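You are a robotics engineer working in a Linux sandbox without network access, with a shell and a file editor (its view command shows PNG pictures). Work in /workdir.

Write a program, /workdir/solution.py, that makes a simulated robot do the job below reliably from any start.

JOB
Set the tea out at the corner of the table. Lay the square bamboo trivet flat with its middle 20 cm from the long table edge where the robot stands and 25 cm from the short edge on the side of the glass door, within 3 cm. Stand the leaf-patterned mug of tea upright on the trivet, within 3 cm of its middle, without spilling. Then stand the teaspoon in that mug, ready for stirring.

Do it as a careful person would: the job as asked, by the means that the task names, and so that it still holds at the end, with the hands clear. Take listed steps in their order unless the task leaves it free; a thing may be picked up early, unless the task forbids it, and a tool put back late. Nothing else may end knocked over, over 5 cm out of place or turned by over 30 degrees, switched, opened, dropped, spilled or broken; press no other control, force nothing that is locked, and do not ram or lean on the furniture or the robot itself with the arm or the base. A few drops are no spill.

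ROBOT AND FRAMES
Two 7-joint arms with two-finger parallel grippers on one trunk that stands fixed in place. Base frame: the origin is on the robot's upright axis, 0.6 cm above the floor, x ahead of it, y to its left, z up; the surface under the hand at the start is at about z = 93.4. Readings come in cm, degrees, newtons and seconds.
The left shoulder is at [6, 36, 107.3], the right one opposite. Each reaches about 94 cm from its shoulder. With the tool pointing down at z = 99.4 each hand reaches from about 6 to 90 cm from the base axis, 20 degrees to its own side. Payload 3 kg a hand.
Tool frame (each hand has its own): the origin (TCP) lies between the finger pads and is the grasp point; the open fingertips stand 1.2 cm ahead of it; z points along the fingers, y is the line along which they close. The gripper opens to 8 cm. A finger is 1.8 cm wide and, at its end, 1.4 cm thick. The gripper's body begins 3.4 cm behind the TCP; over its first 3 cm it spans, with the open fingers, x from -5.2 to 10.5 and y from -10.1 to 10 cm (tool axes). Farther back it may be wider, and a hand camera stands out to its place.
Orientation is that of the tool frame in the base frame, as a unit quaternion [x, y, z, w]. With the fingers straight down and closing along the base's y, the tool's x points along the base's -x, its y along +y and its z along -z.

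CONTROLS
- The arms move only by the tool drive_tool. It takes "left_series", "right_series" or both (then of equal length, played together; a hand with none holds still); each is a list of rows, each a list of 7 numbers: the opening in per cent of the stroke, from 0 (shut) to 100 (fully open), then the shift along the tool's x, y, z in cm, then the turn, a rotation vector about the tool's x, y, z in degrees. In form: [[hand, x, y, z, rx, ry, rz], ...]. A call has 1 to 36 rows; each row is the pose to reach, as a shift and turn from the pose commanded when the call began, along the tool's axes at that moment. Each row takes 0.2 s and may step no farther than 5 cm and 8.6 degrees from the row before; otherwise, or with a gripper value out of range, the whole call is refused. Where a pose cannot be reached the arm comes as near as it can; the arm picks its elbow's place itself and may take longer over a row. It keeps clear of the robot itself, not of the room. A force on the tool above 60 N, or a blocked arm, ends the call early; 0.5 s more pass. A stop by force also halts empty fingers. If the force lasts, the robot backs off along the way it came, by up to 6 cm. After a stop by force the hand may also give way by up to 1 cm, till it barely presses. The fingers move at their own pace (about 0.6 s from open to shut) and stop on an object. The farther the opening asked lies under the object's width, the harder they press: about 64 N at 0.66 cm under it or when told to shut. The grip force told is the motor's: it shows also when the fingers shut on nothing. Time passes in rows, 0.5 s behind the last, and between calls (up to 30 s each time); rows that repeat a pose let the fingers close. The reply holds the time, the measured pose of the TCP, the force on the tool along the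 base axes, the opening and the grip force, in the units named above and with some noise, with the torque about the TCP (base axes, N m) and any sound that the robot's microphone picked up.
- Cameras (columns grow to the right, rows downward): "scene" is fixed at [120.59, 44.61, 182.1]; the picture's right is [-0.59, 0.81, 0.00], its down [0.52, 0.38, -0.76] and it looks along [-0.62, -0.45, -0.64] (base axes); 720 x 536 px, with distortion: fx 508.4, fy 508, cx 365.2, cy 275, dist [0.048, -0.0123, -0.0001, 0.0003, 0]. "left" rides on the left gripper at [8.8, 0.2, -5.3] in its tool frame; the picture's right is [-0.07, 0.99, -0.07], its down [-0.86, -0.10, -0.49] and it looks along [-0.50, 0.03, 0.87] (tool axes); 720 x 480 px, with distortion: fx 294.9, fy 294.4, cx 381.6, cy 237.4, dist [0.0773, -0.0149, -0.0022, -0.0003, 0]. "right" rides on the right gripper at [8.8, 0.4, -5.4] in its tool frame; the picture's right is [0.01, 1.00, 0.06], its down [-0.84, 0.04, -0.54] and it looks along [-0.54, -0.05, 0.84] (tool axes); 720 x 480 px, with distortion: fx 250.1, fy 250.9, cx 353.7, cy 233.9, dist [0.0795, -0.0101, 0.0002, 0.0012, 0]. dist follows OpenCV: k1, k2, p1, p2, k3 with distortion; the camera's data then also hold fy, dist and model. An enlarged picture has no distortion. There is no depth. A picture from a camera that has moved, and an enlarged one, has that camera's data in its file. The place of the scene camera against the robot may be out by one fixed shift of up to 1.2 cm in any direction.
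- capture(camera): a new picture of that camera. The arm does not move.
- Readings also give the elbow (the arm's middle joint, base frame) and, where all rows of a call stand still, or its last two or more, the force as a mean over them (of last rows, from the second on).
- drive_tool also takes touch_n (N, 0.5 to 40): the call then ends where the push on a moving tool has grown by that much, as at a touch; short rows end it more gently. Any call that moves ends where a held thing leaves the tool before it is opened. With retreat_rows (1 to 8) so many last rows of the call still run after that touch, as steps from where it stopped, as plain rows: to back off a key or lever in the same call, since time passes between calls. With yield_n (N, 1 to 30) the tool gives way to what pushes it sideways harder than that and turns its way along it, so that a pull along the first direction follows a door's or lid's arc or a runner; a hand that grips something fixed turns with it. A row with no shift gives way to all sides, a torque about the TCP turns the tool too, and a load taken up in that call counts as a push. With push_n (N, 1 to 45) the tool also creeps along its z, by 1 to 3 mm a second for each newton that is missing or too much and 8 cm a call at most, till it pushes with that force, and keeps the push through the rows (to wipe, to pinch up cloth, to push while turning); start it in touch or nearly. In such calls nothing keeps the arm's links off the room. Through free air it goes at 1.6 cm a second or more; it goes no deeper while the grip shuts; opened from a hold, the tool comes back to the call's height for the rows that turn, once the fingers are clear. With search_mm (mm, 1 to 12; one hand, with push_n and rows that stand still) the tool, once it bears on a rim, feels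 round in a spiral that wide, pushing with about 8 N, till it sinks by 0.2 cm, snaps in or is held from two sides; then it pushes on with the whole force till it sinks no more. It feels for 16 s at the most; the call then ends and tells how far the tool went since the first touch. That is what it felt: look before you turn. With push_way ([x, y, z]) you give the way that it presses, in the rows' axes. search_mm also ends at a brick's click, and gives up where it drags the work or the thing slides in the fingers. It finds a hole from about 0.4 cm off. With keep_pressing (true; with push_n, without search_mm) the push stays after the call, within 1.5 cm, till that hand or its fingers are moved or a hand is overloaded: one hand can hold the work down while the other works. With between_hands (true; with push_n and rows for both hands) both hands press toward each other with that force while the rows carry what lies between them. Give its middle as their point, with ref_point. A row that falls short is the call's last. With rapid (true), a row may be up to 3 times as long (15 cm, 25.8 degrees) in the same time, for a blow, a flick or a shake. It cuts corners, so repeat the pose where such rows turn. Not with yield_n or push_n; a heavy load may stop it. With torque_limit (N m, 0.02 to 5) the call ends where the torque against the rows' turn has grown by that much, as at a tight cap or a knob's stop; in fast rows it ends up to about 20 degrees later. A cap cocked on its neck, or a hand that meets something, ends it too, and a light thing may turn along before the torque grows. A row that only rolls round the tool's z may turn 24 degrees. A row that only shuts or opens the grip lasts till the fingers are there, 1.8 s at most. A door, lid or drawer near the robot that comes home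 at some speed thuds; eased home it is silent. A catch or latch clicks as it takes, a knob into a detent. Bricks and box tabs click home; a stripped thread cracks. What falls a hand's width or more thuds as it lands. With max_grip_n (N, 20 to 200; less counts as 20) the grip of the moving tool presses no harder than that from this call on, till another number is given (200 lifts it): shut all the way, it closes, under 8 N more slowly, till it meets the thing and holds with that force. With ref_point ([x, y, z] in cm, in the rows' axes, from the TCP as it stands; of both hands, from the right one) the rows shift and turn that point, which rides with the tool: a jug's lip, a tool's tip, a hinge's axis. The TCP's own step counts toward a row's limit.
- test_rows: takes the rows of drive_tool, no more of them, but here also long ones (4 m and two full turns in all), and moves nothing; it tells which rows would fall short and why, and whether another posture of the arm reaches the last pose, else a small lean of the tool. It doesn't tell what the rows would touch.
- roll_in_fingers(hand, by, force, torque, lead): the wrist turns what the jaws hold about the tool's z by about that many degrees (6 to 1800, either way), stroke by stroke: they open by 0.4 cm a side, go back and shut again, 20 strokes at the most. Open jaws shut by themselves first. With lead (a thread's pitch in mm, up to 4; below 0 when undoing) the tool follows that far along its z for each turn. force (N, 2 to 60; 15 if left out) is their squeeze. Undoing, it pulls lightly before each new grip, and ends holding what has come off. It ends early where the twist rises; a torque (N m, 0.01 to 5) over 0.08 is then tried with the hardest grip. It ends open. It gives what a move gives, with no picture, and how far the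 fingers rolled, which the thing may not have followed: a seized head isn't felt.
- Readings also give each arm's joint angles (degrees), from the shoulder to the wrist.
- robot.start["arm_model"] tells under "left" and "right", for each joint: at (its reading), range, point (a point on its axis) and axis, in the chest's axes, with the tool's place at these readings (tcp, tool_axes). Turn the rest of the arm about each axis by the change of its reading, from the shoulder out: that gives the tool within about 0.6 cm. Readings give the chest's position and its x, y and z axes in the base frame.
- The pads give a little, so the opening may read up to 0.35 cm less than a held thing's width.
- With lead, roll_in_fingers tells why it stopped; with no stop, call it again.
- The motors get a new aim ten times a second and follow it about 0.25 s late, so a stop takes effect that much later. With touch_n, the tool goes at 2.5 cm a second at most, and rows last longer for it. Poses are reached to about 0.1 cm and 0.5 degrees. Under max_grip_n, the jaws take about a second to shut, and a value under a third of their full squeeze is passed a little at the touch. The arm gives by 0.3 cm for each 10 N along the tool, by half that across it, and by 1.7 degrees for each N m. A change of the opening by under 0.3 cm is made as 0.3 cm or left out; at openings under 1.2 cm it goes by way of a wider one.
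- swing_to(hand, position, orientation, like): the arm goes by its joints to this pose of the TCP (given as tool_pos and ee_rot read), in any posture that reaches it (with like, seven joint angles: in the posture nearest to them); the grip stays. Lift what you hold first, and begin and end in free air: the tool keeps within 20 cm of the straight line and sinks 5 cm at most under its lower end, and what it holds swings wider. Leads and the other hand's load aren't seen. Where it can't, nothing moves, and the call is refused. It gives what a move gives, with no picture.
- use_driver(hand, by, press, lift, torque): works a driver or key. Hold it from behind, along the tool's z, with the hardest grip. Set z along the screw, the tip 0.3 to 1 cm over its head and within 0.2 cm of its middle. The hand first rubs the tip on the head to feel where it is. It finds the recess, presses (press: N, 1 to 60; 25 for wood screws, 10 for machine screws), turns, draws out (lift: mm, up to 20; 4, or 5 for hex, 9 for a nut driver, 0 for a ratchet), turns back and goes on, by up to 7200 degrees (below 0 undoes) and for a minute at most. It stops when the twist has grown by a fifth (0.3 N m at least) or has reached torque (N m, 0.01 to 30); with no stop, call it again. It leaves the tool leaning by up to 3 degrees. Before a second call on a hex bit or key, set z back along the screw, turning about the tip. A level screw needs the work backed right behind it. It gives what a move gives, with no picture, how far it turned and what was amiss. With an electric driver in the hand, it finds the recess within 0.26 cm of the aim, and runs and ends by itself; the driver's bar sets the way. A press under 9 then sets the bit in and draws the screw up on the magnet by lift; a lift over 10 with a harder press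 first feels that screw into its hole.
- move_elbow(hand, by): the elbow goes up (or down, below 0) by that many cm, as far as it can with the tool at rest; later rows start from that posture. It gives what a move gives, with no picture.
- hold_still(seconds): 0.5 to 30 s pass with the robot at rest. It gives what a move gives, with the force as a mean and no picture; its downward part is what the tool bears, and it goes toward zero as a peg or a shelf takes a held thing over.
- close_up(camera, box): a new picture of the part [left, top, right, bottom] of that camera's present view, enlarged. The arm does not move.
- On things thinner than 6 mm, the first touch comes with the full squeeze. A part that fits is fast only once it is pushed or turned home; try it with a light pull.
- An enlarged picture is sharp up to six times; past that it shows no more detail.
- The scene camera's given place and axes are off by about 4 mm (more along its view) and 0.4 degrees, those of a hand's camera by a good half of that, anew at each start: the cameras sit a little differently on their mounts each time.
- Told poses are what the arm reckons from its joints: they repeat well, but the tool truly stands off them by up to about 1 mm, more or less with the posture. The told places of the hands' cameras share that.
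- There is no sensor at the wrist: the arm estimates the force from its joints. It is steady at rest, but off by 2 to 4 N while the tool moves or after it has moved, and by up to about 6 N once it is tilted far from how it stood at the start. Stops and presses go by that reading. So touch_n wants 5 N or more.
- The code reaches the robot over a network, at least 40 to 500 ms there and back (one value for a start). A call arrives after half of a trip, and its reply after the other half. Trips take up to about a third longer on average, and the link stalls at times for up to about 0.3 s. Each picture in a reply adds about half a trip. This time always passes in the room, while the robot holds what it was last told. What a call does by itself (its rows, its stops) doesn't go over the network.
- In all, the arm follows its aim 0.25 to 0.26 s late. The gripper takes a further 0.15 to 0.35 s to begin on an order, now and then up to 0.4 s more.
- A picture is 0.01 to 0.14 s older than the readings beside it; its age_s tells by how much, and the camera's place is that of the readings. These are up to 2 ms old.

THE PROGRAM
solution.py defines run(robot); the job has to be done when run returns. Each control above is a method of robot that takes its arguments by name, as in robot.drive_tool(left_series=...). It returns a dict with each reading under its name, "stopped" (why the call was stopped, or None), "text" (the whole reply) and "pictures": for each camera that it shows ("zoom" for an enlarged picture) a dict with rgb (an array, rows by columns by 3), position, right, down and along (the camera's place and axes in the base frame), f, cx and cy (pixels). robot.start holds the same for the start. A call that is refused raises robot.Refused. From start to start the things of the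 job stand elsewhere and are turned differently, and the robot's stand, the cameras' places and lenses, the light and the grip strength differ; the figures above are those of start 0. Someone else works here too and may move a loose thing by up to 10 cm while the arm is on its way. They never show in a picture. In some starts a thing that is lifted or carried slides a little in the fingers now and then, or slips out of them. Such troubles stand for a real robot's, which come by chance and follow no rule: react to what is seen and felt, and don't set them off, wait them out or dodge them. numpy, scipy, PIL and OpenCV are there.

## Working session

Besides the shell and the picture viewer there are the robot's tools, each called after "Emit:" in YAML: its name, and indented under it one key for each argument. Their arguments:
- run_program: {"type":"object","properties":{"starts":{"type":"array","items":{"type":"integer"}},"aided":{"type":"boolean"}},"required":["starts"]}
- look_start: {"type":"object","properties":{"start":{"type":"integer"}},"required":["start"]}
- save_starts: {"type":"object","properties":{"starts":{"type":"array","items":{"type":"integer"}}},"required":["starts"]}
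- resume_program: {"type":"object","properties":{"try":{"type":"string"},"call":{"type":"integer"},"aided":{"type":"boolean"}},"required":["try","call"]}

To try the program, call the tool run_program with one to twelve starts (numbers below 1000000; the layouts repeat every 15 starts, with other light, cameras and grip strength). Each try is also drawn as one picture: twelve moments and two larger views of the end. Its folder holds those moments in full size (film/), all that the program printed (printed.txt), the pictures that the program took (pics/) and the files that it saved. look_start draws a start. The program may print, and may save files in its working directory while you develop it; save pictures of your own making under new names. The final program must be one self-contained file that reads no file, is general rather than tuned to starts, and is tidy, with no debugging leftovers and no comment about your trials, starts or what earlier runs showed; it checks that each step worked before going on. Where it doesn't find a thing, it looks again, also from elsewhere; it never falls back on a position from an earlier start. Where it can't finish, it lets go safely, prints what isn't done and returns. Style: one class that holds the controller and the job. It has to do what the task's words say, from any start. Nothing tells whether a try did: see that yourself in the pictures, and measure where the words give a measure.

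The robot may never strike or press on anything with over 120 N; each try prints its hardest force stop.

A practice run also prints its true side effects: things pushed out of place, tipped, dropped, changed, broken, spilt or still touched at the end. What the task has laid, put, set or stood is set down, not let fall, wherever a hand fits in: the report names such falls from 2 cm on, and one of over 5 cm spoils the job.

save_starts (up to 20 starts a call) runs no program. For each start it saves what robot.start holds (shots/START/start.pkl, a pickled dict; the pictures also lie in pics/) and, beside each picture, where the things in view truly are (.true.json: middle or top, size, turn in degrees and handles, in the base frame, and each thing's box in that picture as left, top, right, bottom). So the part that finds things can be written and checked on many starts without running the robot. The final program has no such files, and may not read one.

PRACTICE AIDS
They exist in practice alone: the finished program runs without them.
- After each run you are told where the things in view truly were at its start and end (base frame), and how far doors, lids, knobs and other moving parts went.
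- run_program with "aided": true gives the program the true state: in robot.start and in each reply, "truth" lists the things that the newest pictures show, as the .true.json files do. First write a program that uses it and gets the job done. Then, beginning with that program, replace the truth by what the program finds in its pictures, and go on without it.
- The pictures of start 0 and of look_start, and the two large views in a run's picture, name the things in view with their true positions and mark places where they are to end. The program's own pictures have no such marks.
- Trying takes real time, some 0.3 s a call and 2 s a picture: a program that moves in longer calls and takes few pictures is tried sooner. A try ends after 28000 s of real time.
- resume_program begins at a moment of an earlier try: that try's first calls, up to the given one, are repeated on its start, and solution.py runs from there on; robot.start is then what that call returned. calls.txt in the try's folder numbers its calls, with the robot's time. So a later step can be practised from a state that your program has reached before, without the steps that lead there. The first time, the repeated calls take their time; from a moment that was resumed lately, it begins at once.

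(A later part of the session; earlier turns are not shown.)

View /workdir/pics/m0.png

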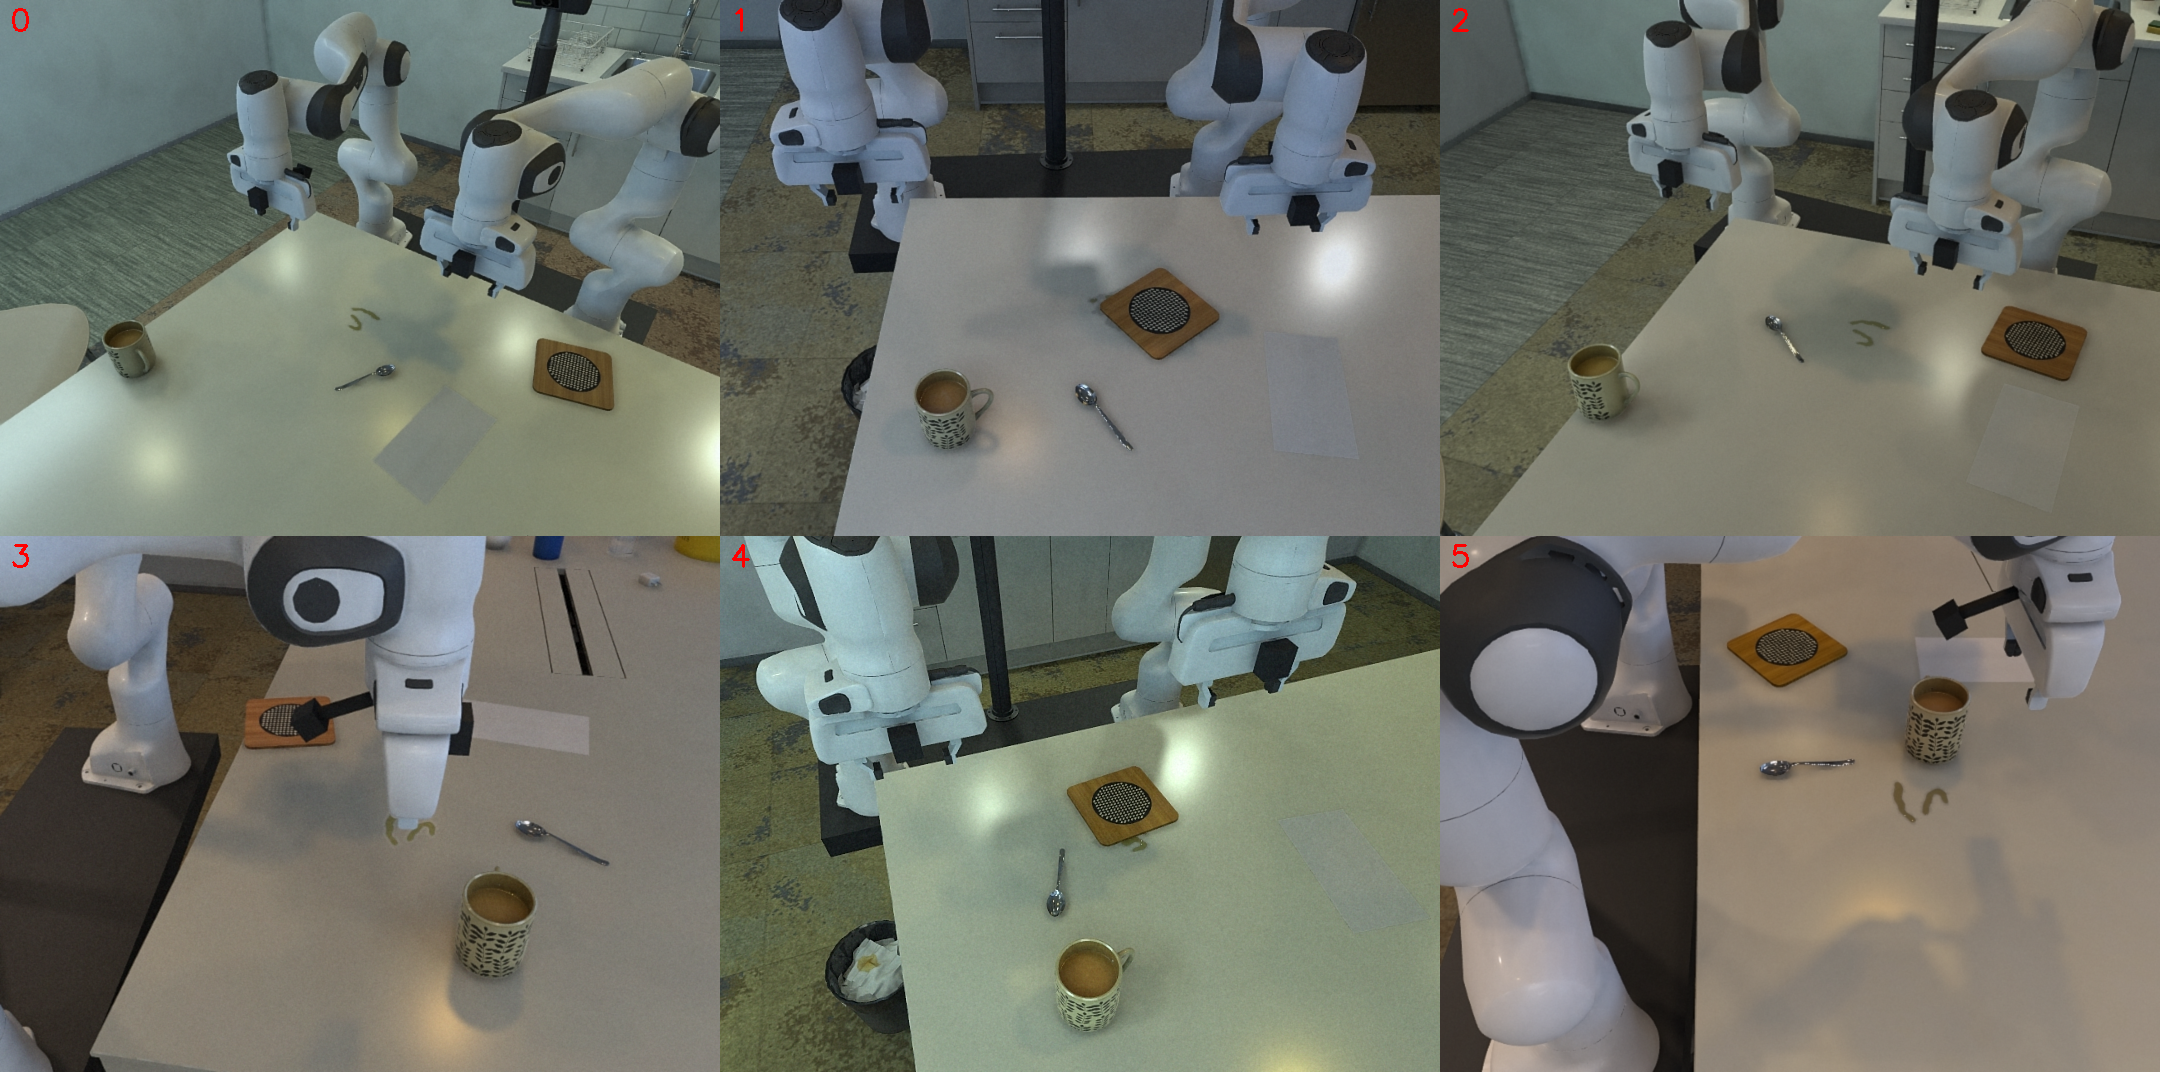

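View /workdir/pics/m1.png

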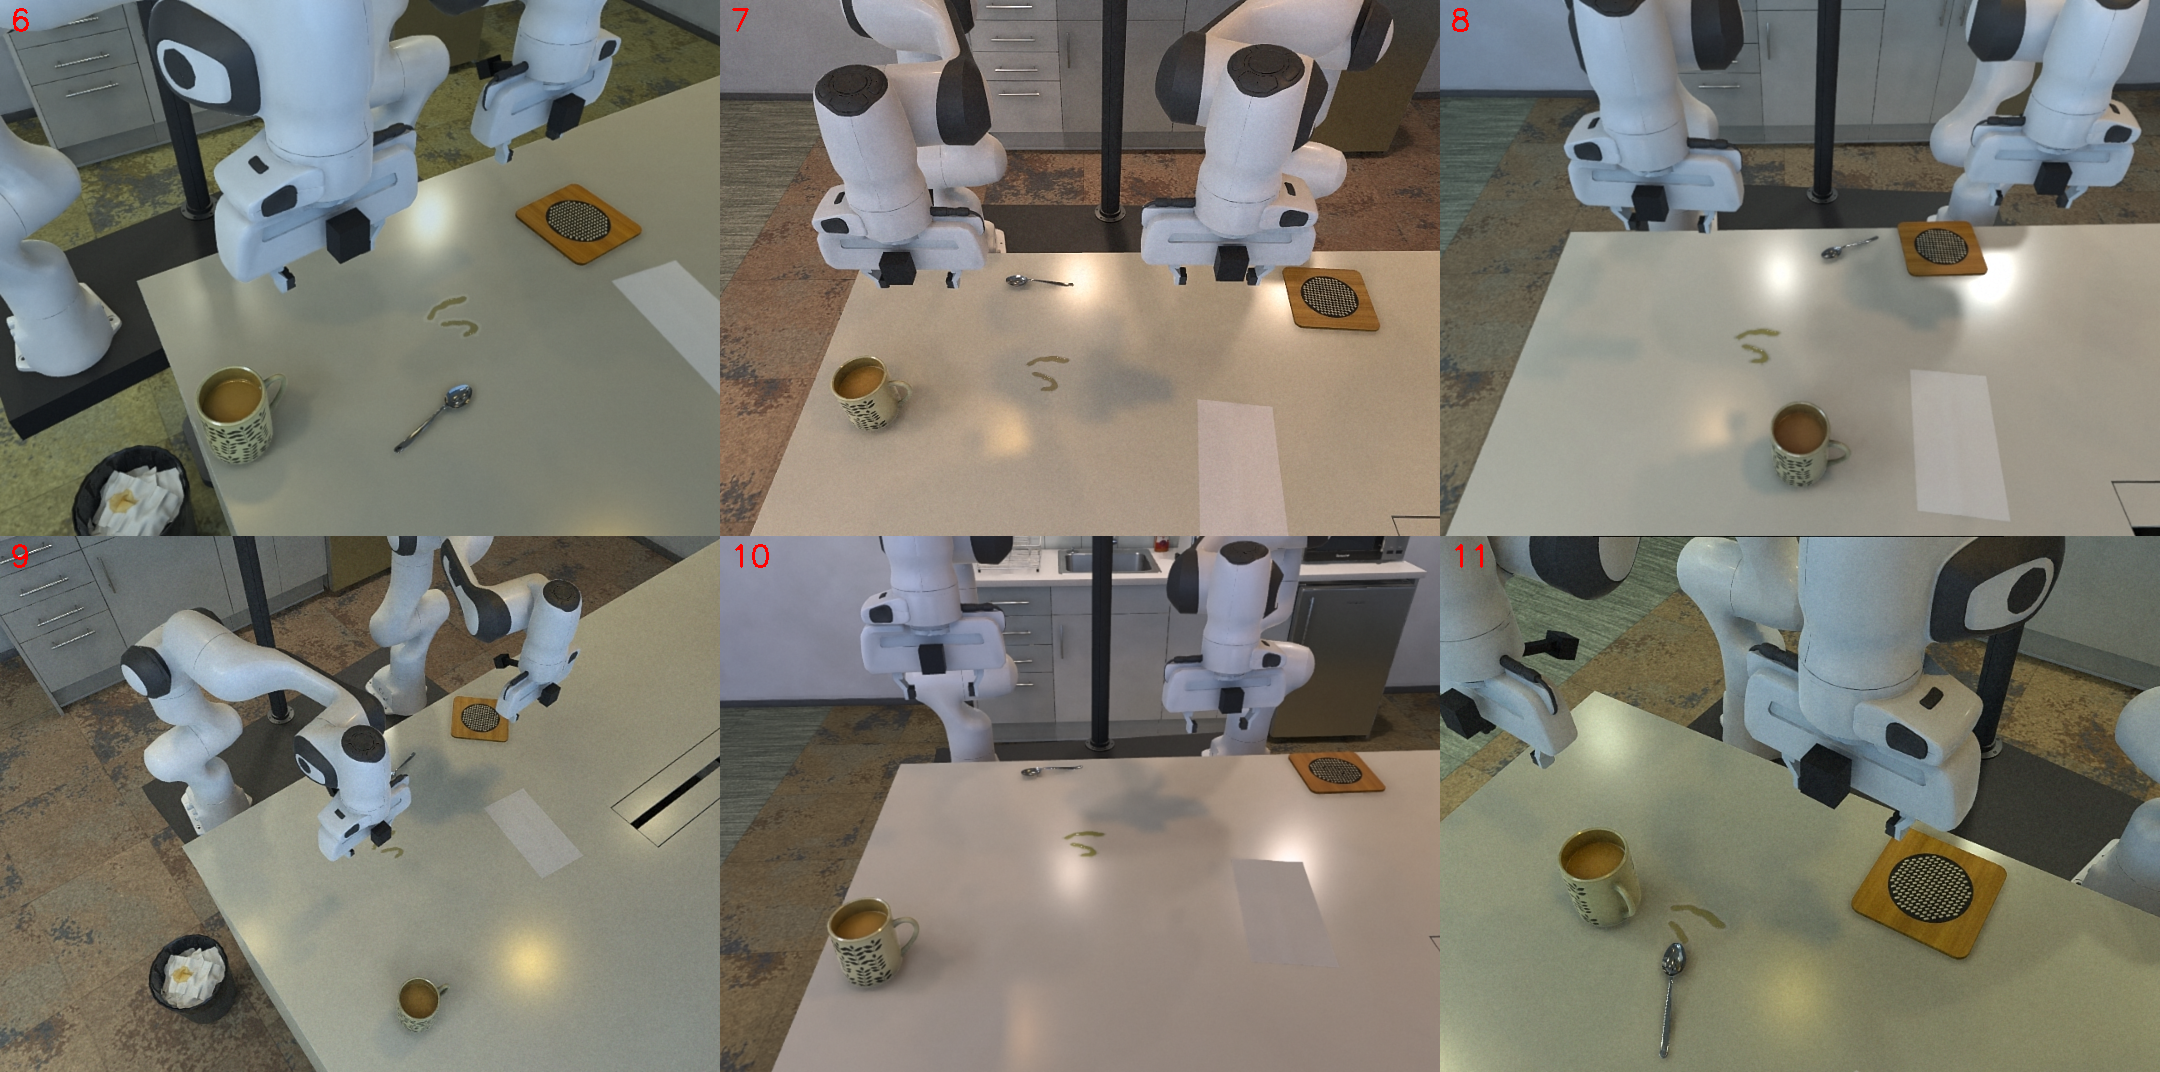

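View /workdir/pics/m2.png

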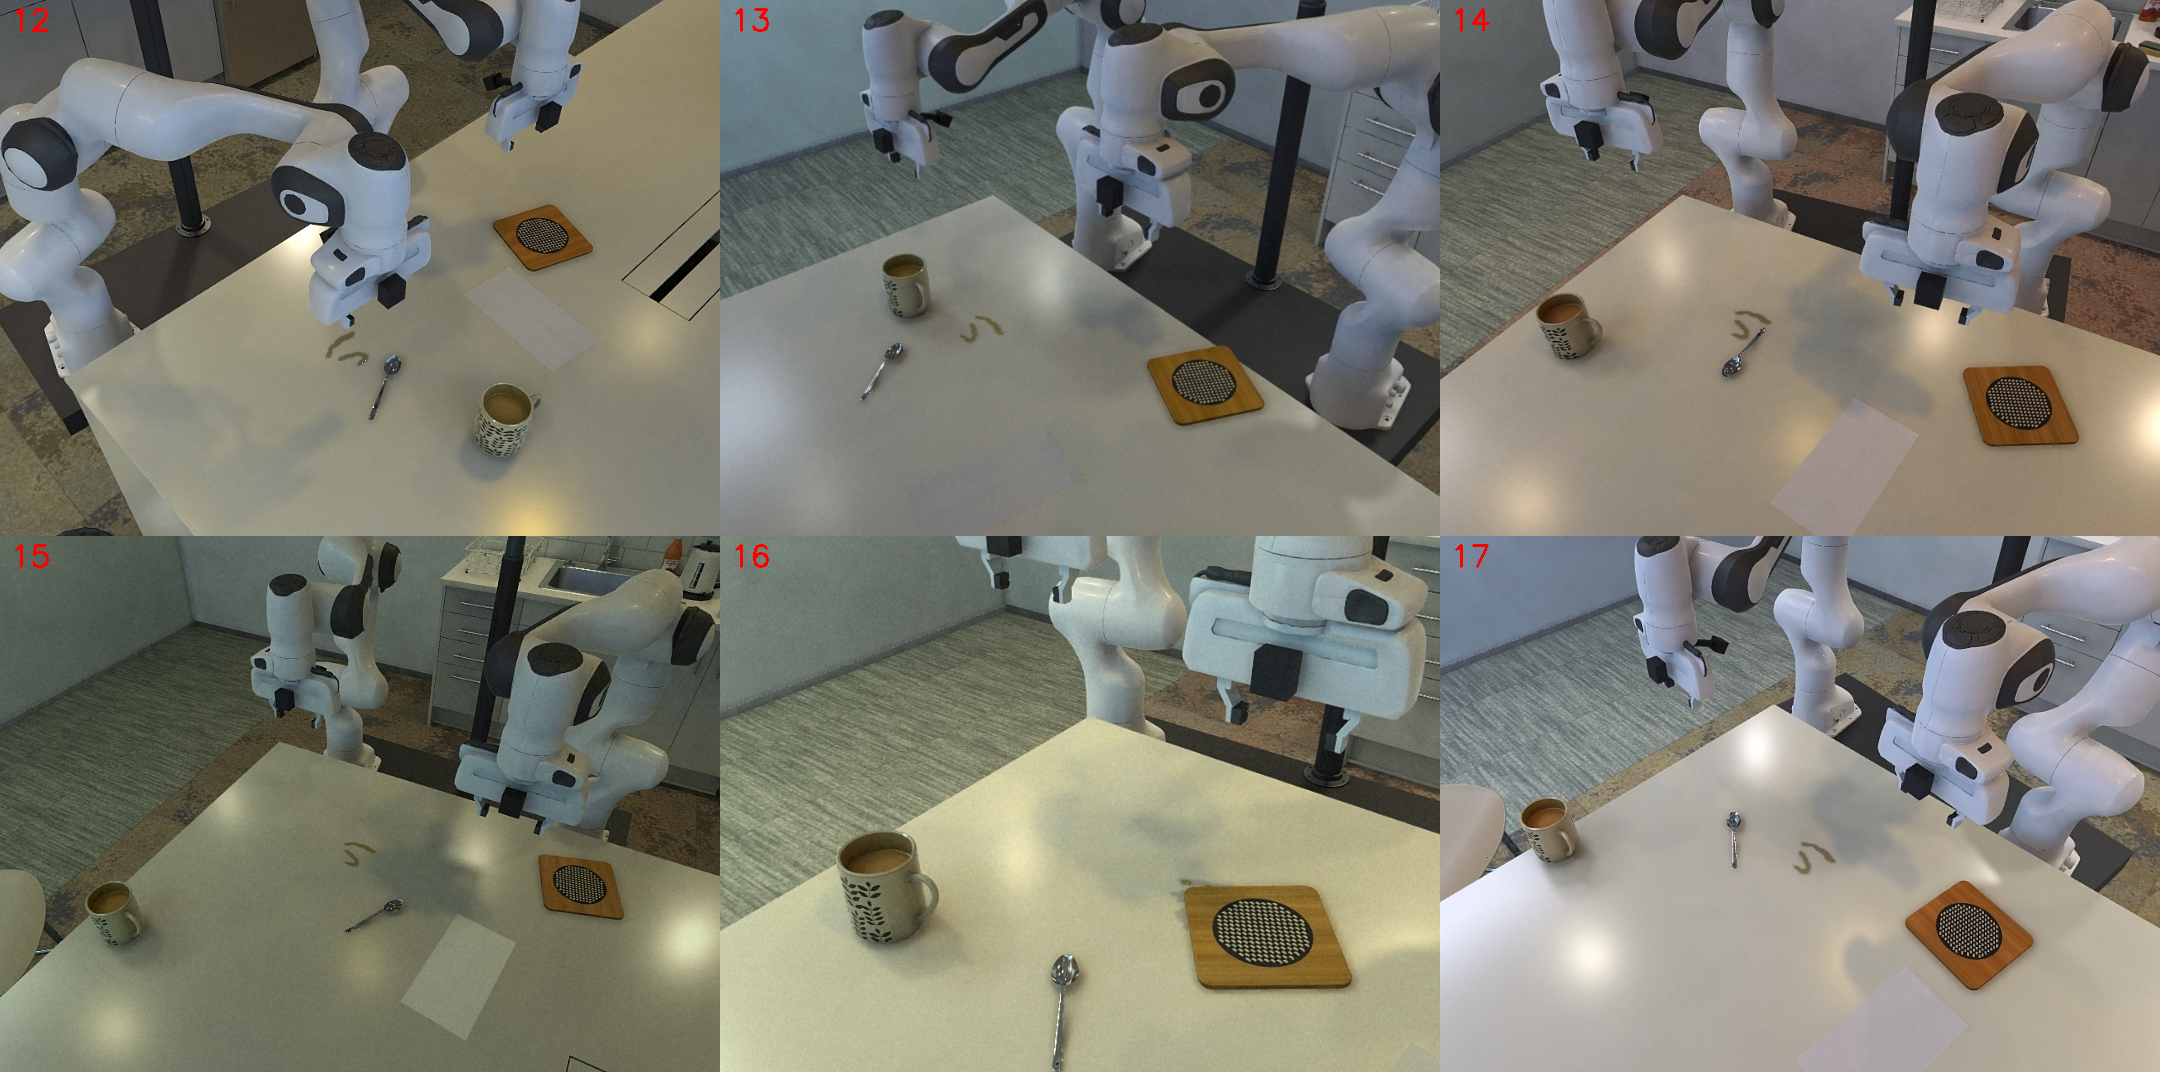

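```bash
cd /workdir; mkdir -p dev; cat > dev/base.py <<'E'
import numpy as np, cv2, pickle, time
from scipy.spatial.transform import Rotation as Rot
def unit(v):
    v=np.asarray(v,float); return v/np.linalg.norm(v)
def down(yaw=180,tilt=0):
    """tool x heading yaw; tilt>0: fingers point toward tool +x heading"""
    return (Rot.from_euler('z',yaw,degrees=True)*Rot.from_euler('y',-tilt,degrees=True)*Rot.from_euler('x',180,degrees=True))
class B:
    def __init__(s,robot):
        s.r=robot; s.last=robot.start
        s.cmd={h:(np.array(s.last[h+'_tool_pos'],float),Rot.from_quat(s.last[h+'_ee_rot'])) for h in('left','right')}
        s.grip={h:(100 if s.last[h+'_finger_gap']>7.5 else 0 if s.last[h+'_grasp_force']>5 else s.last[h+'_finger_gap']/8*100) for h in('left','right')}
        s.n=0
    def pose(s,h): return np.array(s.last[h+'_tool_pos'],float),Rot.from_quat(s.last[h+'_ee_rot'])
    def move(s,h,p=None,R=None,grip=None,step=4.0,turn=7.0,hold=0,smooth=False,**kw):
        p0,R0=s.cmd[h]
        p=p0 if p is None else np.array(p,float); R=R0 if R is None else R
        if grip is not None: s.grip[h]=grip
        rv=(R0.inv()*R).as_rotvec(degrees=True); d=R0.inv().apply(p-p0)
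        n=max(1,int(np.ceil(max(np.linalg.norm(d)/step,np.linalg.norm(rv)/turn)*(1.57 if smooth else 1))))
        n=min(n,36-hold)
        f=lambda t:(1-np.cos(np.pi*t))/2 if smooth else t
        rows=[[s.grip[h],*(d*f(i/n)),*(rv*f(i/n))] for i in range(1,n+1)]
        rows+=[rows[-1]]*hold
        t=time.time()
        s.last=s.r.drive_tool(**{h+'_series':[[float(x) for x in r] for r in rows]},**kw)
        s.cmd[h]=(p,R)
        if s.last['stopped'] or 'push_n' in kw: s.cmd[h]=s.pose(h)
        L=s.last
        print('mv',h,np.round(p,2),'->',L[h+'_tool_pos'],'rerr %.2f'%np.degrees((R.inv()*s.pose(h)[1]).magnitude()),'F',L[h+'_force'],'T',L[h+'_wrist_torque'],'gap',L[h+'_finger_gap'],L[h+'_grasp_force'],'stop',L['stopped'],'clk',L['clock'],list(L['pictures']),'%.1fs'%(time.time()-t))
        return s.last
    def truth(s,name,rep=None,key='centre'):
        t=(rep or s.last).get('truth')
        if isinstance(t,dict): t=t.get('things',t)
        for x in t or []:
            if x['name']==name and key in x: return x
def proj(c,P):
    d=np.asarray(P,float)-c['position']; z=d@c['along']
    x,y=d@c['right']/z,d@c['down']/z
    k=c.get('dist'); r2=x*x+y*y
    g=1 if k is None else 1+k[0]*r2+k[1]*r2*r2
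    return np.stack([c['cx']+c['f']*x*g,c['cy']+c.get('fy',c['f'])*y*g],-1)
E
cat dev/base.py > solution.py; cat >> solution.py <<'E'
def run(robot):
    b=B(robot)
    print(robot.start['truth'])
    mug=np.array(b.truth('leaf mug',key='top')['top']); zt=mug[2]-0.6
    sp=b.truth('teaspoon'); tv=b.truth('bamboo trivet')
    def zoom(cam,P,w):
        c=robot.capture(camera=cam)['pictures'][cam]
        u=proj(c,P)
        r=robot.close_up(camera=cam,box=[int(max(0,u[0]-w*1.5)),int(max(0,u[1]-w)),int(min(720,u[0]+w*1.5)),int(min(480,u[1]+w))])
        print({k:(v if k!='rgb' else v.shape) for k,v in r['pictures']['zoom'].items()})
    r=b.move('right',[mug[0]-4,mug[1],zt+20])
    print(r['text']); print(r.keys())
    zoom('right',mug+[0,1,6],90)
    b.move('right',[mug[0]-16,mug[1],zt+9],down(180,-25))
    zoom('right',mug+[0,1,5],90)
    b.move('right',[mug[0]-16,mug[1],zt+25],down(180,0))
    b.move('right',[mug[0]+4,mug[1],zt+20],down(180,30))
    zoom('right',mug+[0,1,9],90)
    b.move('right',[45,-22,zt+25],down(180,0))
    b.move('left',[45,10,zt+20],down(90,-55))
    zoom('left',[43,-22,zt+29],90)
    b.move('right',[45,-22,zt+25],down(90,0),grip=30)
    zoom('left',[45,-22,zt+27],50)
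    b.move('left',[tv['centre'][0],tv['centre'][1],zt+18],down(180,15))
    robot.capture(camera='left')
    b.move('right',[45,-22,zt+45],down(180,25),grip=100)
    robot.capture(camera='right')
    b.move('left',[45,25,zt+45],down(180,25),grip=100)
    robot.capture(camera='left')
    b.move('right',[70,-5,zt+20],down(180,0),grip=100)
    zoom('right',sp['centre'],60)
    zoom('scene',sp['centre'],40)
E
```

```text
(no output)
```

Emit:
run_program:
  starts: [3]
  aided: true

```text
start 3: the program ran to its end; ended at 40 s after 28 calls; force stops 0; side effects: none; picture: runs/002_start3/film.png
truly, at the start (base frame, cm): bamboo trivet middle [37.3, 24.9, 94.1], turned -81.0 degrees; table's near right corner top [41.5, -11.2, 93.7], turned -95.0 degrees; leaf-patterned mug middle [68.6, -22.4, 98.7], turned -96.0 degrees; bamboo trivet top [37.3, 24.9, 94.4], turned -79.0 degrees; teaspoon middle [80.6, -4.4, 94.4], turned 150.0 degrees; leaf mug top [68.4, -24.1, 94.3], turned -96.0 degrees; paper napkin middle [79.4, 27.0, 93.7], its own corners [[69.3, 35.5, 93.9], [66.7, 23.3, 93.7], [89.4, 18.5, 93.7], [92.0, 30.8, 93.7]], 100% lying open
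truly, at the end (base frame, cm): bamboo trivet middle [37.3, 24.9, 94.1], turned -81.0 degrees; table's near right corner top [41.5, -11.2, 93.7], turned -95.0 degrees; leaf-patterned mug middle [68.6, -22.4, 98.7], turned -96.0 degrees; bamboo trivet top [37.3, 24.9, 94.4], turned -79.0 degrees; teaspoon middle [80.6, -4.4, 94.4], turned 150.0 degrees; leaf mug top [68.4, -24.1, 94.3], turned -96.0 degrees; paper napkin middle [79.4, 27.0, 93.7], its own corners [[69.3, 35.5, 93.9], [66.7, 23.3, 93.7], [89.4, 18.5, 93.7], [92.0, 30.8, 93.7]], 100% lying open
0.21, 0.05, -0.06] gap 7.99 0.1 stop None clk 6.6 [] 1.4s
mv right [ 72.4 -24.1 113.7] -> [69.54, -24.05, 114.35] rerr 4.12 F [-1.3, -1.3, 1.1] T [0.03, -0.36, -0.08] gap 7.99 0.0 stop None clk 9.0 [] 2.4s
{'position': array([ 63.89, -23.85, 122.65]), 'right': array([0.0783, 0.995 , 0.0624]), 'down': array([ 0.9951, -0.0819,  0.0562]), 'along': array([ 0.061 ,  0.0577, -0.9965]), 'f': 845.4, 'cx': 367.5, 'cy': 99.5, 'age_s': 0.051, 'rgb': (482, 720, 3)}
mv right [ 45.  -22.  118.7] -> [41.96, -22.0, 117.32] rerr 4.03 F [-1.4, 0.5, 2.5] T [-0.12, -0.22, 0.01] gap 7.99 0.0 stop None clk 13.4 [] 3.0s
mv left [ 45.   10.  113.7] -> [45.02, 10.02, 113.66] rerr 0.12 F [1.4, 4.0, -0.3] T [-0.08, 0.05, 0.05] gap 7.99 0.0 stop None clk 17.4 [] 3.5s
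{'position': array([ 44.94,  19.18, 109.03]), 'right': array([ 0.9972, -0.0686, -0.0284]), 'down': array([ 0.0244, -0.0577,  0.998 ]), 'along': array([-0.0701, -0.996 , -0.0558]), 'f': 735.6, 'cx': 351.6, 'cy': -41.4, 'age_s': 0.027, 'rgb': (482, 720, 3)}
mv right [ 45.  -22.  118.7] -> [41.87, -22.07, 117.3] rerr 3.97 F [-1.3, 3.2, 1.8] T [-0.18, -0.07, -0.1] gap 2.42 0.1 stop None clk 22.5 [] 3.3s
{'position': array([ 44.94,  19.18, 109.02]), 'right': array([ 0.9972, -0.0685, -0.0284]), 'down': array([ 0.0245, -0.0577,  0.998 ]), 'along': array([-0.07  , -0.996 , -0.0558]), 'f': 1310.4, 'cx': 282.2, 'cy': -208.6, 'age_s': 0.026, 'rgb': (482, 720, 3)}
mv left [ 37.3  24.9 111.7] -> [37.32, 24.9, 111.7] rerr 0.42 F [0.8, -2.3, -0.2] T [0.27, 0.06, 0.22] gap 7.99 0.2 stop None clk 27.6 [] 3.4s
mv right [ 45.  -22.  138.7] -> [40.42, -22.07, 137.35] rerr 4.28 F [-2.7, 0.2, 1.0] T [0.08, -0.51, -0.07] gap 7.94 0.1 stop None clk 31.7 [] 2.9s
mv left [ 45.   25.  138.7] -> [45.05, 25.02, 138.7] rerr 0.33 F [-0.5, -0.1, -1.6] T [0.01, 0.05, 0.16] gap 7.99 0.1 stop None clk 34.6 [] 2.3s
mv right [ 70.   -5.  113.7] -> [67.15, -4.98, 114.17] rerr 4.02 F [-0.8, 0.3, 1.0] T [-0.01, -0.13, 0.05] gap 7.94 0.0 stop None clk 38.1 [] 2.5s
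{'position': array([ 58.11,  -4.83, 118.56]), 'right': array([0.0335, 0.9951, 0.0934]), 'down': array([ 0.8333, -0.0794,  0.5471]), 'along': array([ 0.5518,  0.0595, -0.8319]), 'f': 1265.8, 'cx': 403.4, 'cy': 28.1, 'age_s': 0.043, 'rgb': (482, 720, 3)}
{'position': array([ 55.34, -75.5 , 159.71]), 'right': array([0.998 , 0.0631, 0.    ]), 'down': array([ 0.0401, -0.6338, -0.7724]), 'along': array([-0.0487,  0.7709, -0.6351]), 'f': 3957.4, 'cx': -870.0, 'cy': 3.9, 'age_s': 0.032, 'rgb': (540, 720, 3)}
```

```bash
cd /workdir/runs/002_start3; ls -R . | head -80; cat printed.txt | cut -c1-900 | head -40; cat calls.txt | cut -c1-200
```

```text
.:
calls.txt
film
film.png
pics
printed.txt
solution.py

./film:
00_0s.png
01_7s.png
02_7s.png
03_13s.png
04_22s.png
05_22s.png
06_28s.png
07_28s.png
08_35s.png
09_39s.png
10_39s.png
11_40s.png

./pics:
000_left.json
000_left.png
000_right.json
000_right.png
000_scene.json
000_scene.png
002_right.json
002_right.png
003_zoom.json
003_zoom.png
005_right.json
005_right.png
006_zoom.json
006_zoom.png
010_right.json
010_right.png
011_zoom.json
011_zoom.png
015_left.json
015_left.png
016_zoom.json
016_zoom.png
019_left.json
019_left.png
020_zoom.json
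020_zoom.png
023_left.json
023_left.png
025_right.json
025_right.png
028_left.json
028_left.png
030_right.json
030_right.png
031_zoom.json
031_zoom.png
032_scene.json
032_scene.png
033_zoom.json
033_zoom.png
[{'name': 'bamboo trivet', 'centre': [37.3, 24.9, 94.1], 'size': [15.8, 15.8, 0.8], 'yaw': -81.0, 'tilt': 0, 'foot_top_z': [93.7, 94.5]}, {'name': "table's near right corner", 'top': [41.5, -11.2, 93.7], 'size': [44.0, 20.0], 'yaw': -95.0}, {'name': 'leaf-patterned mug', 'centre': [68.6, -22.4, 98.7], 'size': [11.5, 8.0, 10.0], 'yaw': -96.0, 'tilt': 0, 'foot_top_z': [93.7, 103.7], 'handles': [[69.1, -17.3, 100.0]]}, {'name': 'bamboo trivet', 'top': [37.3, 24.9, 94.4], 'size': [11.0, 11.0], 'yaw': -79.0}, {'name': 'teaspoon', 'centre': [80.6, -4.4, 94.4], 'size': [14.0, 2.9, 1.4], 'yaw': 150.0, 'tilt': 0, 'foot_top_z': [93.7, 95.1], 'handles': [[82.3, -5.3, 94.4]]}, {'name': 'leaf mug', 'top': [68.4, -24.1, 94.3], 'size': [5.5, 5.5], 'yaw': -96.0}, {'name': 'paper napkin', 'centre': [79.4, 27.0, 93.7], 'corners': [[92.0, 30.8, 93.7], [69.3, 35.5, 93.9], [66.7, 23.3, 93.7], [89.4, 18.5, 93
mv right [ 64.4 -24.1 113.7] -> [64.4, -24.13, 113.7] rerr 0.11 F [-3.3, 2.2, 1.3] T [-0.18, -0.49, -0.01] gap 7.99 0.0 stop None clk 1.3 [] 1.1s
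clock: 1.3
left_tool_pos: [60.99, 22.3, 117.51]
left_ee_rot: [-0.001, 1.0, 0.0, 0.001]
left_force: [0.9, -0.8, 2.0]
left_wrist_torque: [0.08, 0.08, 0.04]
left_finger_gap: 7.99
left_grasp_force: 0.0
left_joint angles: [9.4, 0.6, 4.6, 102.4, -0.1, 76.9, 14.1]
left_elbow: [14.4, 33.9, 138.78]
right_tool_pos: [64.4, -24.13, 113.7]
right_ee_rot: [0.001, 1.0, 0.0, -0.001]
right_force: [-3.3, 2.2, 1.3]
right_wrist_torque: [-0.18, -0.49, -0.01]
right_finger_gap: 7.99
right_grasp_force: 0.0
right_joint angles: [6.9, 6.4, 4.8, 100.6, -0.5, 73.1, 11.9]
right_elbow: [17.5, -33.92, 137.78]
right joints allow a turn about the tool's z of: [100.0, -220.0]
chest position: [-0.04, 0.0, 107.3]
chest axes: [[1.0, 0.0, 0.0003], [0.0, 1.0, 0.0], [-0.0003, 0.0, 1.0]]
dict_keys(['stopped', 'text', 'clock', 'left_tool_pos', 'left_ee_rot', 'left_force', 'left_wrist_torque', 'left_finger_gap', 'left_grasp_force', 'left_joint angles', 'left_elbow', 'right_tool_pos', 'right_ee_rot', 'right_force', 'right_wrist_torque', 'right_finger_gap', 'right_grasp_force', 'right_joint angles', 'right_elbow', "right joints allow a turn about the tool's z of", 'chest position', 'chest axes', 'truth', 'pictures'])
{'position': array([ 55.7 , -23.91, 118.65]), 'right': array([0.0432, 0.9949, 0.0905]), 'down': array([ 0.8705, -0.0819,  0.4853]), 'along': array([ 0.4903,  0.0578, -0.8696]), 'f': 843.8, 'cx': 372.7, 'cy': 163.6, 'age_s': 0.036, 'rgb': (482, 720, 3)}
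mv right [ 52.4 -24.1 102.7] -> [52.36, -24.13, 102.68] rerr 0.18 F [-0.7, 0.0, 0.2] T [0.18, -0.03, -0.13] gap 7.99 0.0 stop None clk 4.0 [] 1.6s
{'position': array([ 42.33, -23.88, 103.57]), 'right': array([-0.0015,  0.9951,  0.0988]), 'down': array([ 0.5859, -0.0792,  0.8065]), 'along': array([ 0.8104,  0.0591, -0.5829]), 'f': 848.1, 'cx': 349.2, 'cy': -167.2, 'age_s': 0.033, 'rgb': (482, 720, 3)}
mv right [ 52.4 -24.1 118.7] -> [52.36, -24.09, 118.72] rerr 0.38 F [0.6, 2.3, 0.6] T [-0.21, 0.05, -0.06] gap 7.99 0.1 stop None clk 6.6 [] 1.4s
mv right [ 72.4 -24.1 113.7] -> [69.54, -24.05, 114.35] rerr 4.12 F [-1.3, -1.3, 1.1] T [0.03, -0.36, -0.08] gap 7.99 0.0 stop None clk 9.0 [] 2.4s
{'position': array([ 63.89, -23.85, 122.65]), 'right': array([0.0783, 0.995 , 0.0624]), 'down': array([ 0.9951, -0.0819,  0.0562]), 'along': array([ 0.061 ,  0.0577, -0.9965]), 'f': 845.4, 'cx': 367.5, 'cy': 99.5, 'age_s': 0.051, 'rgb': (482, 720, 3)}
mv right [ 45.  -22.  118.7] -> [41.96, -22.0, 117.32] rerr 4.03 F [-1.4, 0.5, 2.5] T [-0.12, -0.22, 0.01] gap 7.99 0.0 stop None clk 13.4 [] 3.0s
mv left [ 45.   10.  113.7] -> [45.02, 10.02, 113.66] rerr 0.12 F [1.4, 4.0, -0.3] T [-0.08, 0.05, 0.05] gap 7.99 0.0 stop None clk 17.4 [] 3.5s
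{'position': array([ 44.94,  19.18, 109.03]), 'right': array([ 0.9972, -0.0686, -0.0284]), 'down': array([ 0.0244, -0.0577,  0.998 ]), 'along': array([-0.0701, -0.996 , -0.0558]), 'f': 735.6, 'cx': 351.6, 'cy': -41.4, 'age_s': 0.027, 'rgb': (482, 720, 3)}
mv right [ 45.  -22.  118.7] -> [41.87, -22.07, 117.3] rerr 3.97 F [-1.3, 3.2, 1.8] T [-0.18, -0.07, -0.1] gap 2.42 0.1 stop None clk 22.5 [] 3.3s
{'position': array([ 44.94,  19.18, 109.02]), 'right': array([ 0.9972, -0.0685, -0.0284]), 'down': array([ 0.0245, -0.0577,  0.998 ]), 'along': array([-0.07  , -0.996 , -0.0558]), 'f': 1310.4, 'cx': 282.2, 'cy': -208.6, 'age_s': 0.026, 'rgb': (482, 720, 3)}
mv left [ 37.3  24.9 111.7] -> [37.32, 24.9, 111.7] rerr 0.42 F [0.8, -2.3, -0.2] T [0.27, 0.06, 0.22] gap 7.99 0.2 stop None clk 27.6 [] 3.4s
mv right [ 45.  -22.  138.7] -> [40.42, -22.07, 137.35] rerr 4.28 F [-2.7, 0.2, 1.0] T [0.08, -0.51, -0.07] gap 7.94 0.1 stop None clk 31.7 [] 2.9s
mv left [ 45.   25.  138.7] -> [45.05, 25.02, 138.7] rerr 0.33 F [-0.5, -0.1, -1.6] T [0.01, 0.05, 0.16] gap 7.99 0.1 stop None clk 34.6 [] 2.3s
mv right [ 70.   -5.  113.7] -> [67.15, -4.98, 114.17] rerr 4.02 F [-0.8, 0.3, 1.0] T [-0.01, -0.13, 0.05] gap 7.94 0.0 stop None clk 38.1 [] 2.5s
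{'position': array([ 58.11,  -4.83, 118.56]), 'right': array([0.0335, 0.9951, 0.0934]), 'down': array([ 0.8333, -0.0794,  0.5471]), 'along': array([ 0.5518,  0.0595, -0.8319]), 'f': 1265.8, 'cx': 403.4, 'cy': 28.1, 'age_s': 0.043, 'rgb': (482, 720, 3)}
{'position': array([ 55.34, -75.5 , 159.71]), 'right': array([0.998 , 0.0631, 0.    ]), 'down': array([ 0.0401, -0.6338, -0.7724]), 'along': array([-0.0487,  0.7709, -0.6351]), 'f': 3957.4, 'cx': -870.0, 'cy': 3.9, 'age_s': 0.032, 'rgb': (540, 720, 3)}
1 1.3 s drive_tool
2 1.6 s capture
3 2.0 s close_up
4 4.0 s drive_tool
5 4.3 s capture
6 4.8 s close_up
7 6.6 s drive_tool
8 9.0 s drive_tool
9 9.3 s capture
10 9.8 s close_up
11 13.4 s drive_tool
12 17.4 s drive_tool
13 17.7 s capture
14 18.1 s close_up
15 22.5 s drive_tool
16 22.8 s capture
17 23.3 s close_up
18 27.6 s drive_tool
19 27.9 s capture
20 31.7 s drive_tool
21 31.9 s capture
22 34.6 s drive_tool
23 34.9 s capture
24 38.1 s drive_tool
25 38.4 s capture
26 38.8 s close_up
27 39.3 s capture
28 39.7 s close_up
```

View /workdir/runs/002_start3/film.png

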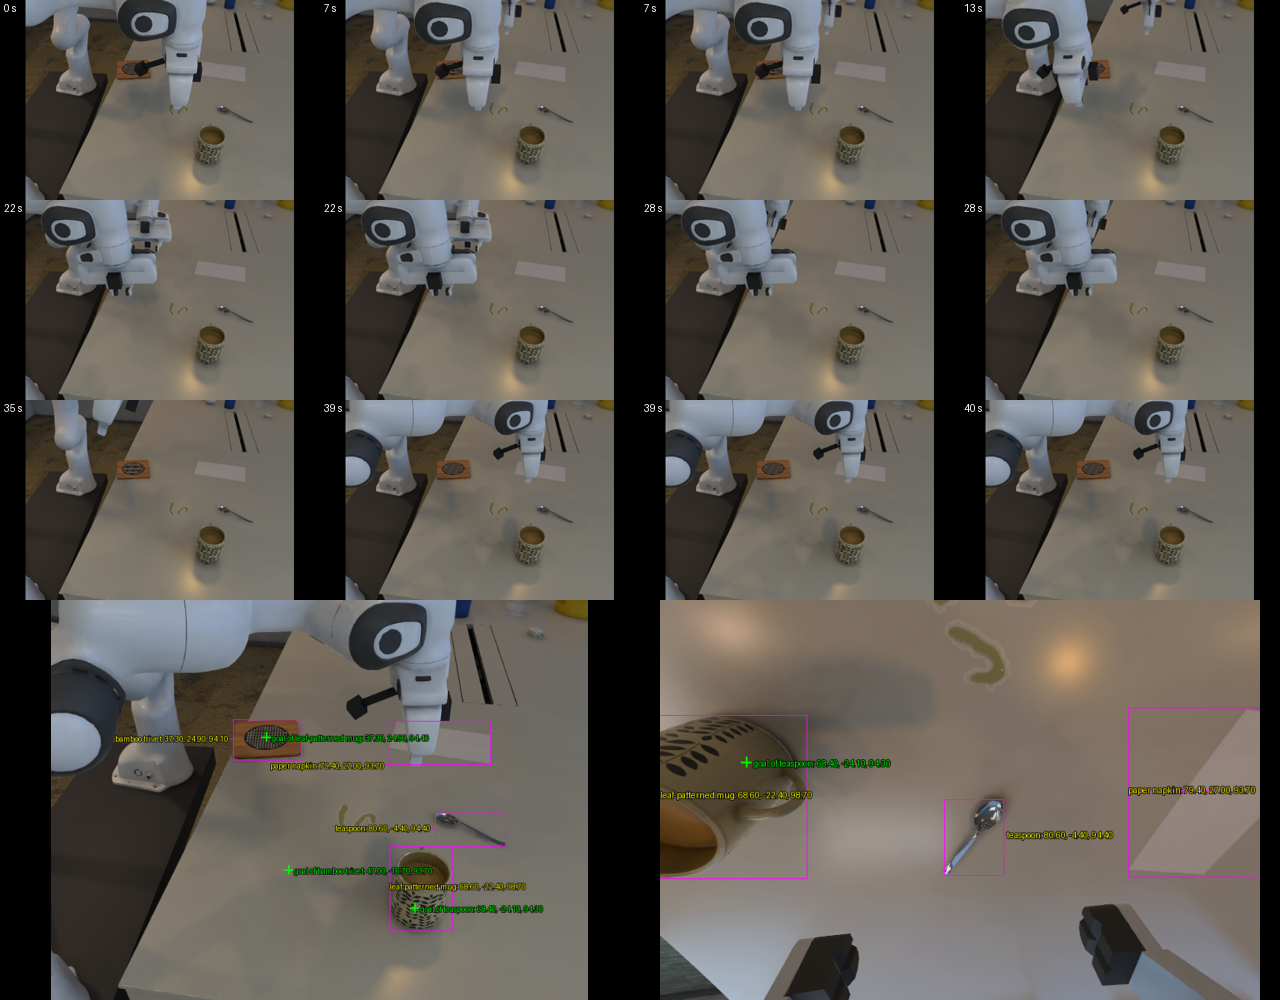

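```bash
cd /workdir; cat > mos.py <<'E'
import sys,cv2,numpy as np,os
out,cols,w=sys.argv[1],int(sys.argv[2]),int(sys.argv[3])
ims=[]
for f in sys.argv[4:]:
    im=cv2.imread(f); h=int(w*2/3) if not ims else ims[0].shape[0]
    if not ims: h=int(im.shape[0]*w/im.shape[1])
    s=min(w/im.shape[1],h/im.shape[0]); im=cv2.resize(im,None,fx=s,fy=s,interpolation=cv2.INTER_AREA)
    c=np.zeros((h,w,3),np.uint8); c[:im.shape[0],:im.shape[1]]=im[:h,:w]
    p=f.split('/'); cv2.putText(c,(p[1]+' ' if len(p)>2 else '')+p[-1][:-4],(4,14),0,0.45,(0,0,255),1); ims.append(c)
while len(ims)%cols: ims.append(ims[0]*0)
cv2.imwrite(out,np.vstack([np.hstack(ims[i:i+cols]) for i in range(0,len(ims),cols)]))
E
P=runs/002_start3/pics; python3 mos.py pics/a.png 3 660 $P/003_zoom.png $P/006_zoom.png $P/011_zoom.png $P/016_zoom.png $P/020_zoom.png $P/023_left.png $P/025_right.png $P/028_left.png $P/031_zoom.png
```

```text
(no output)
```

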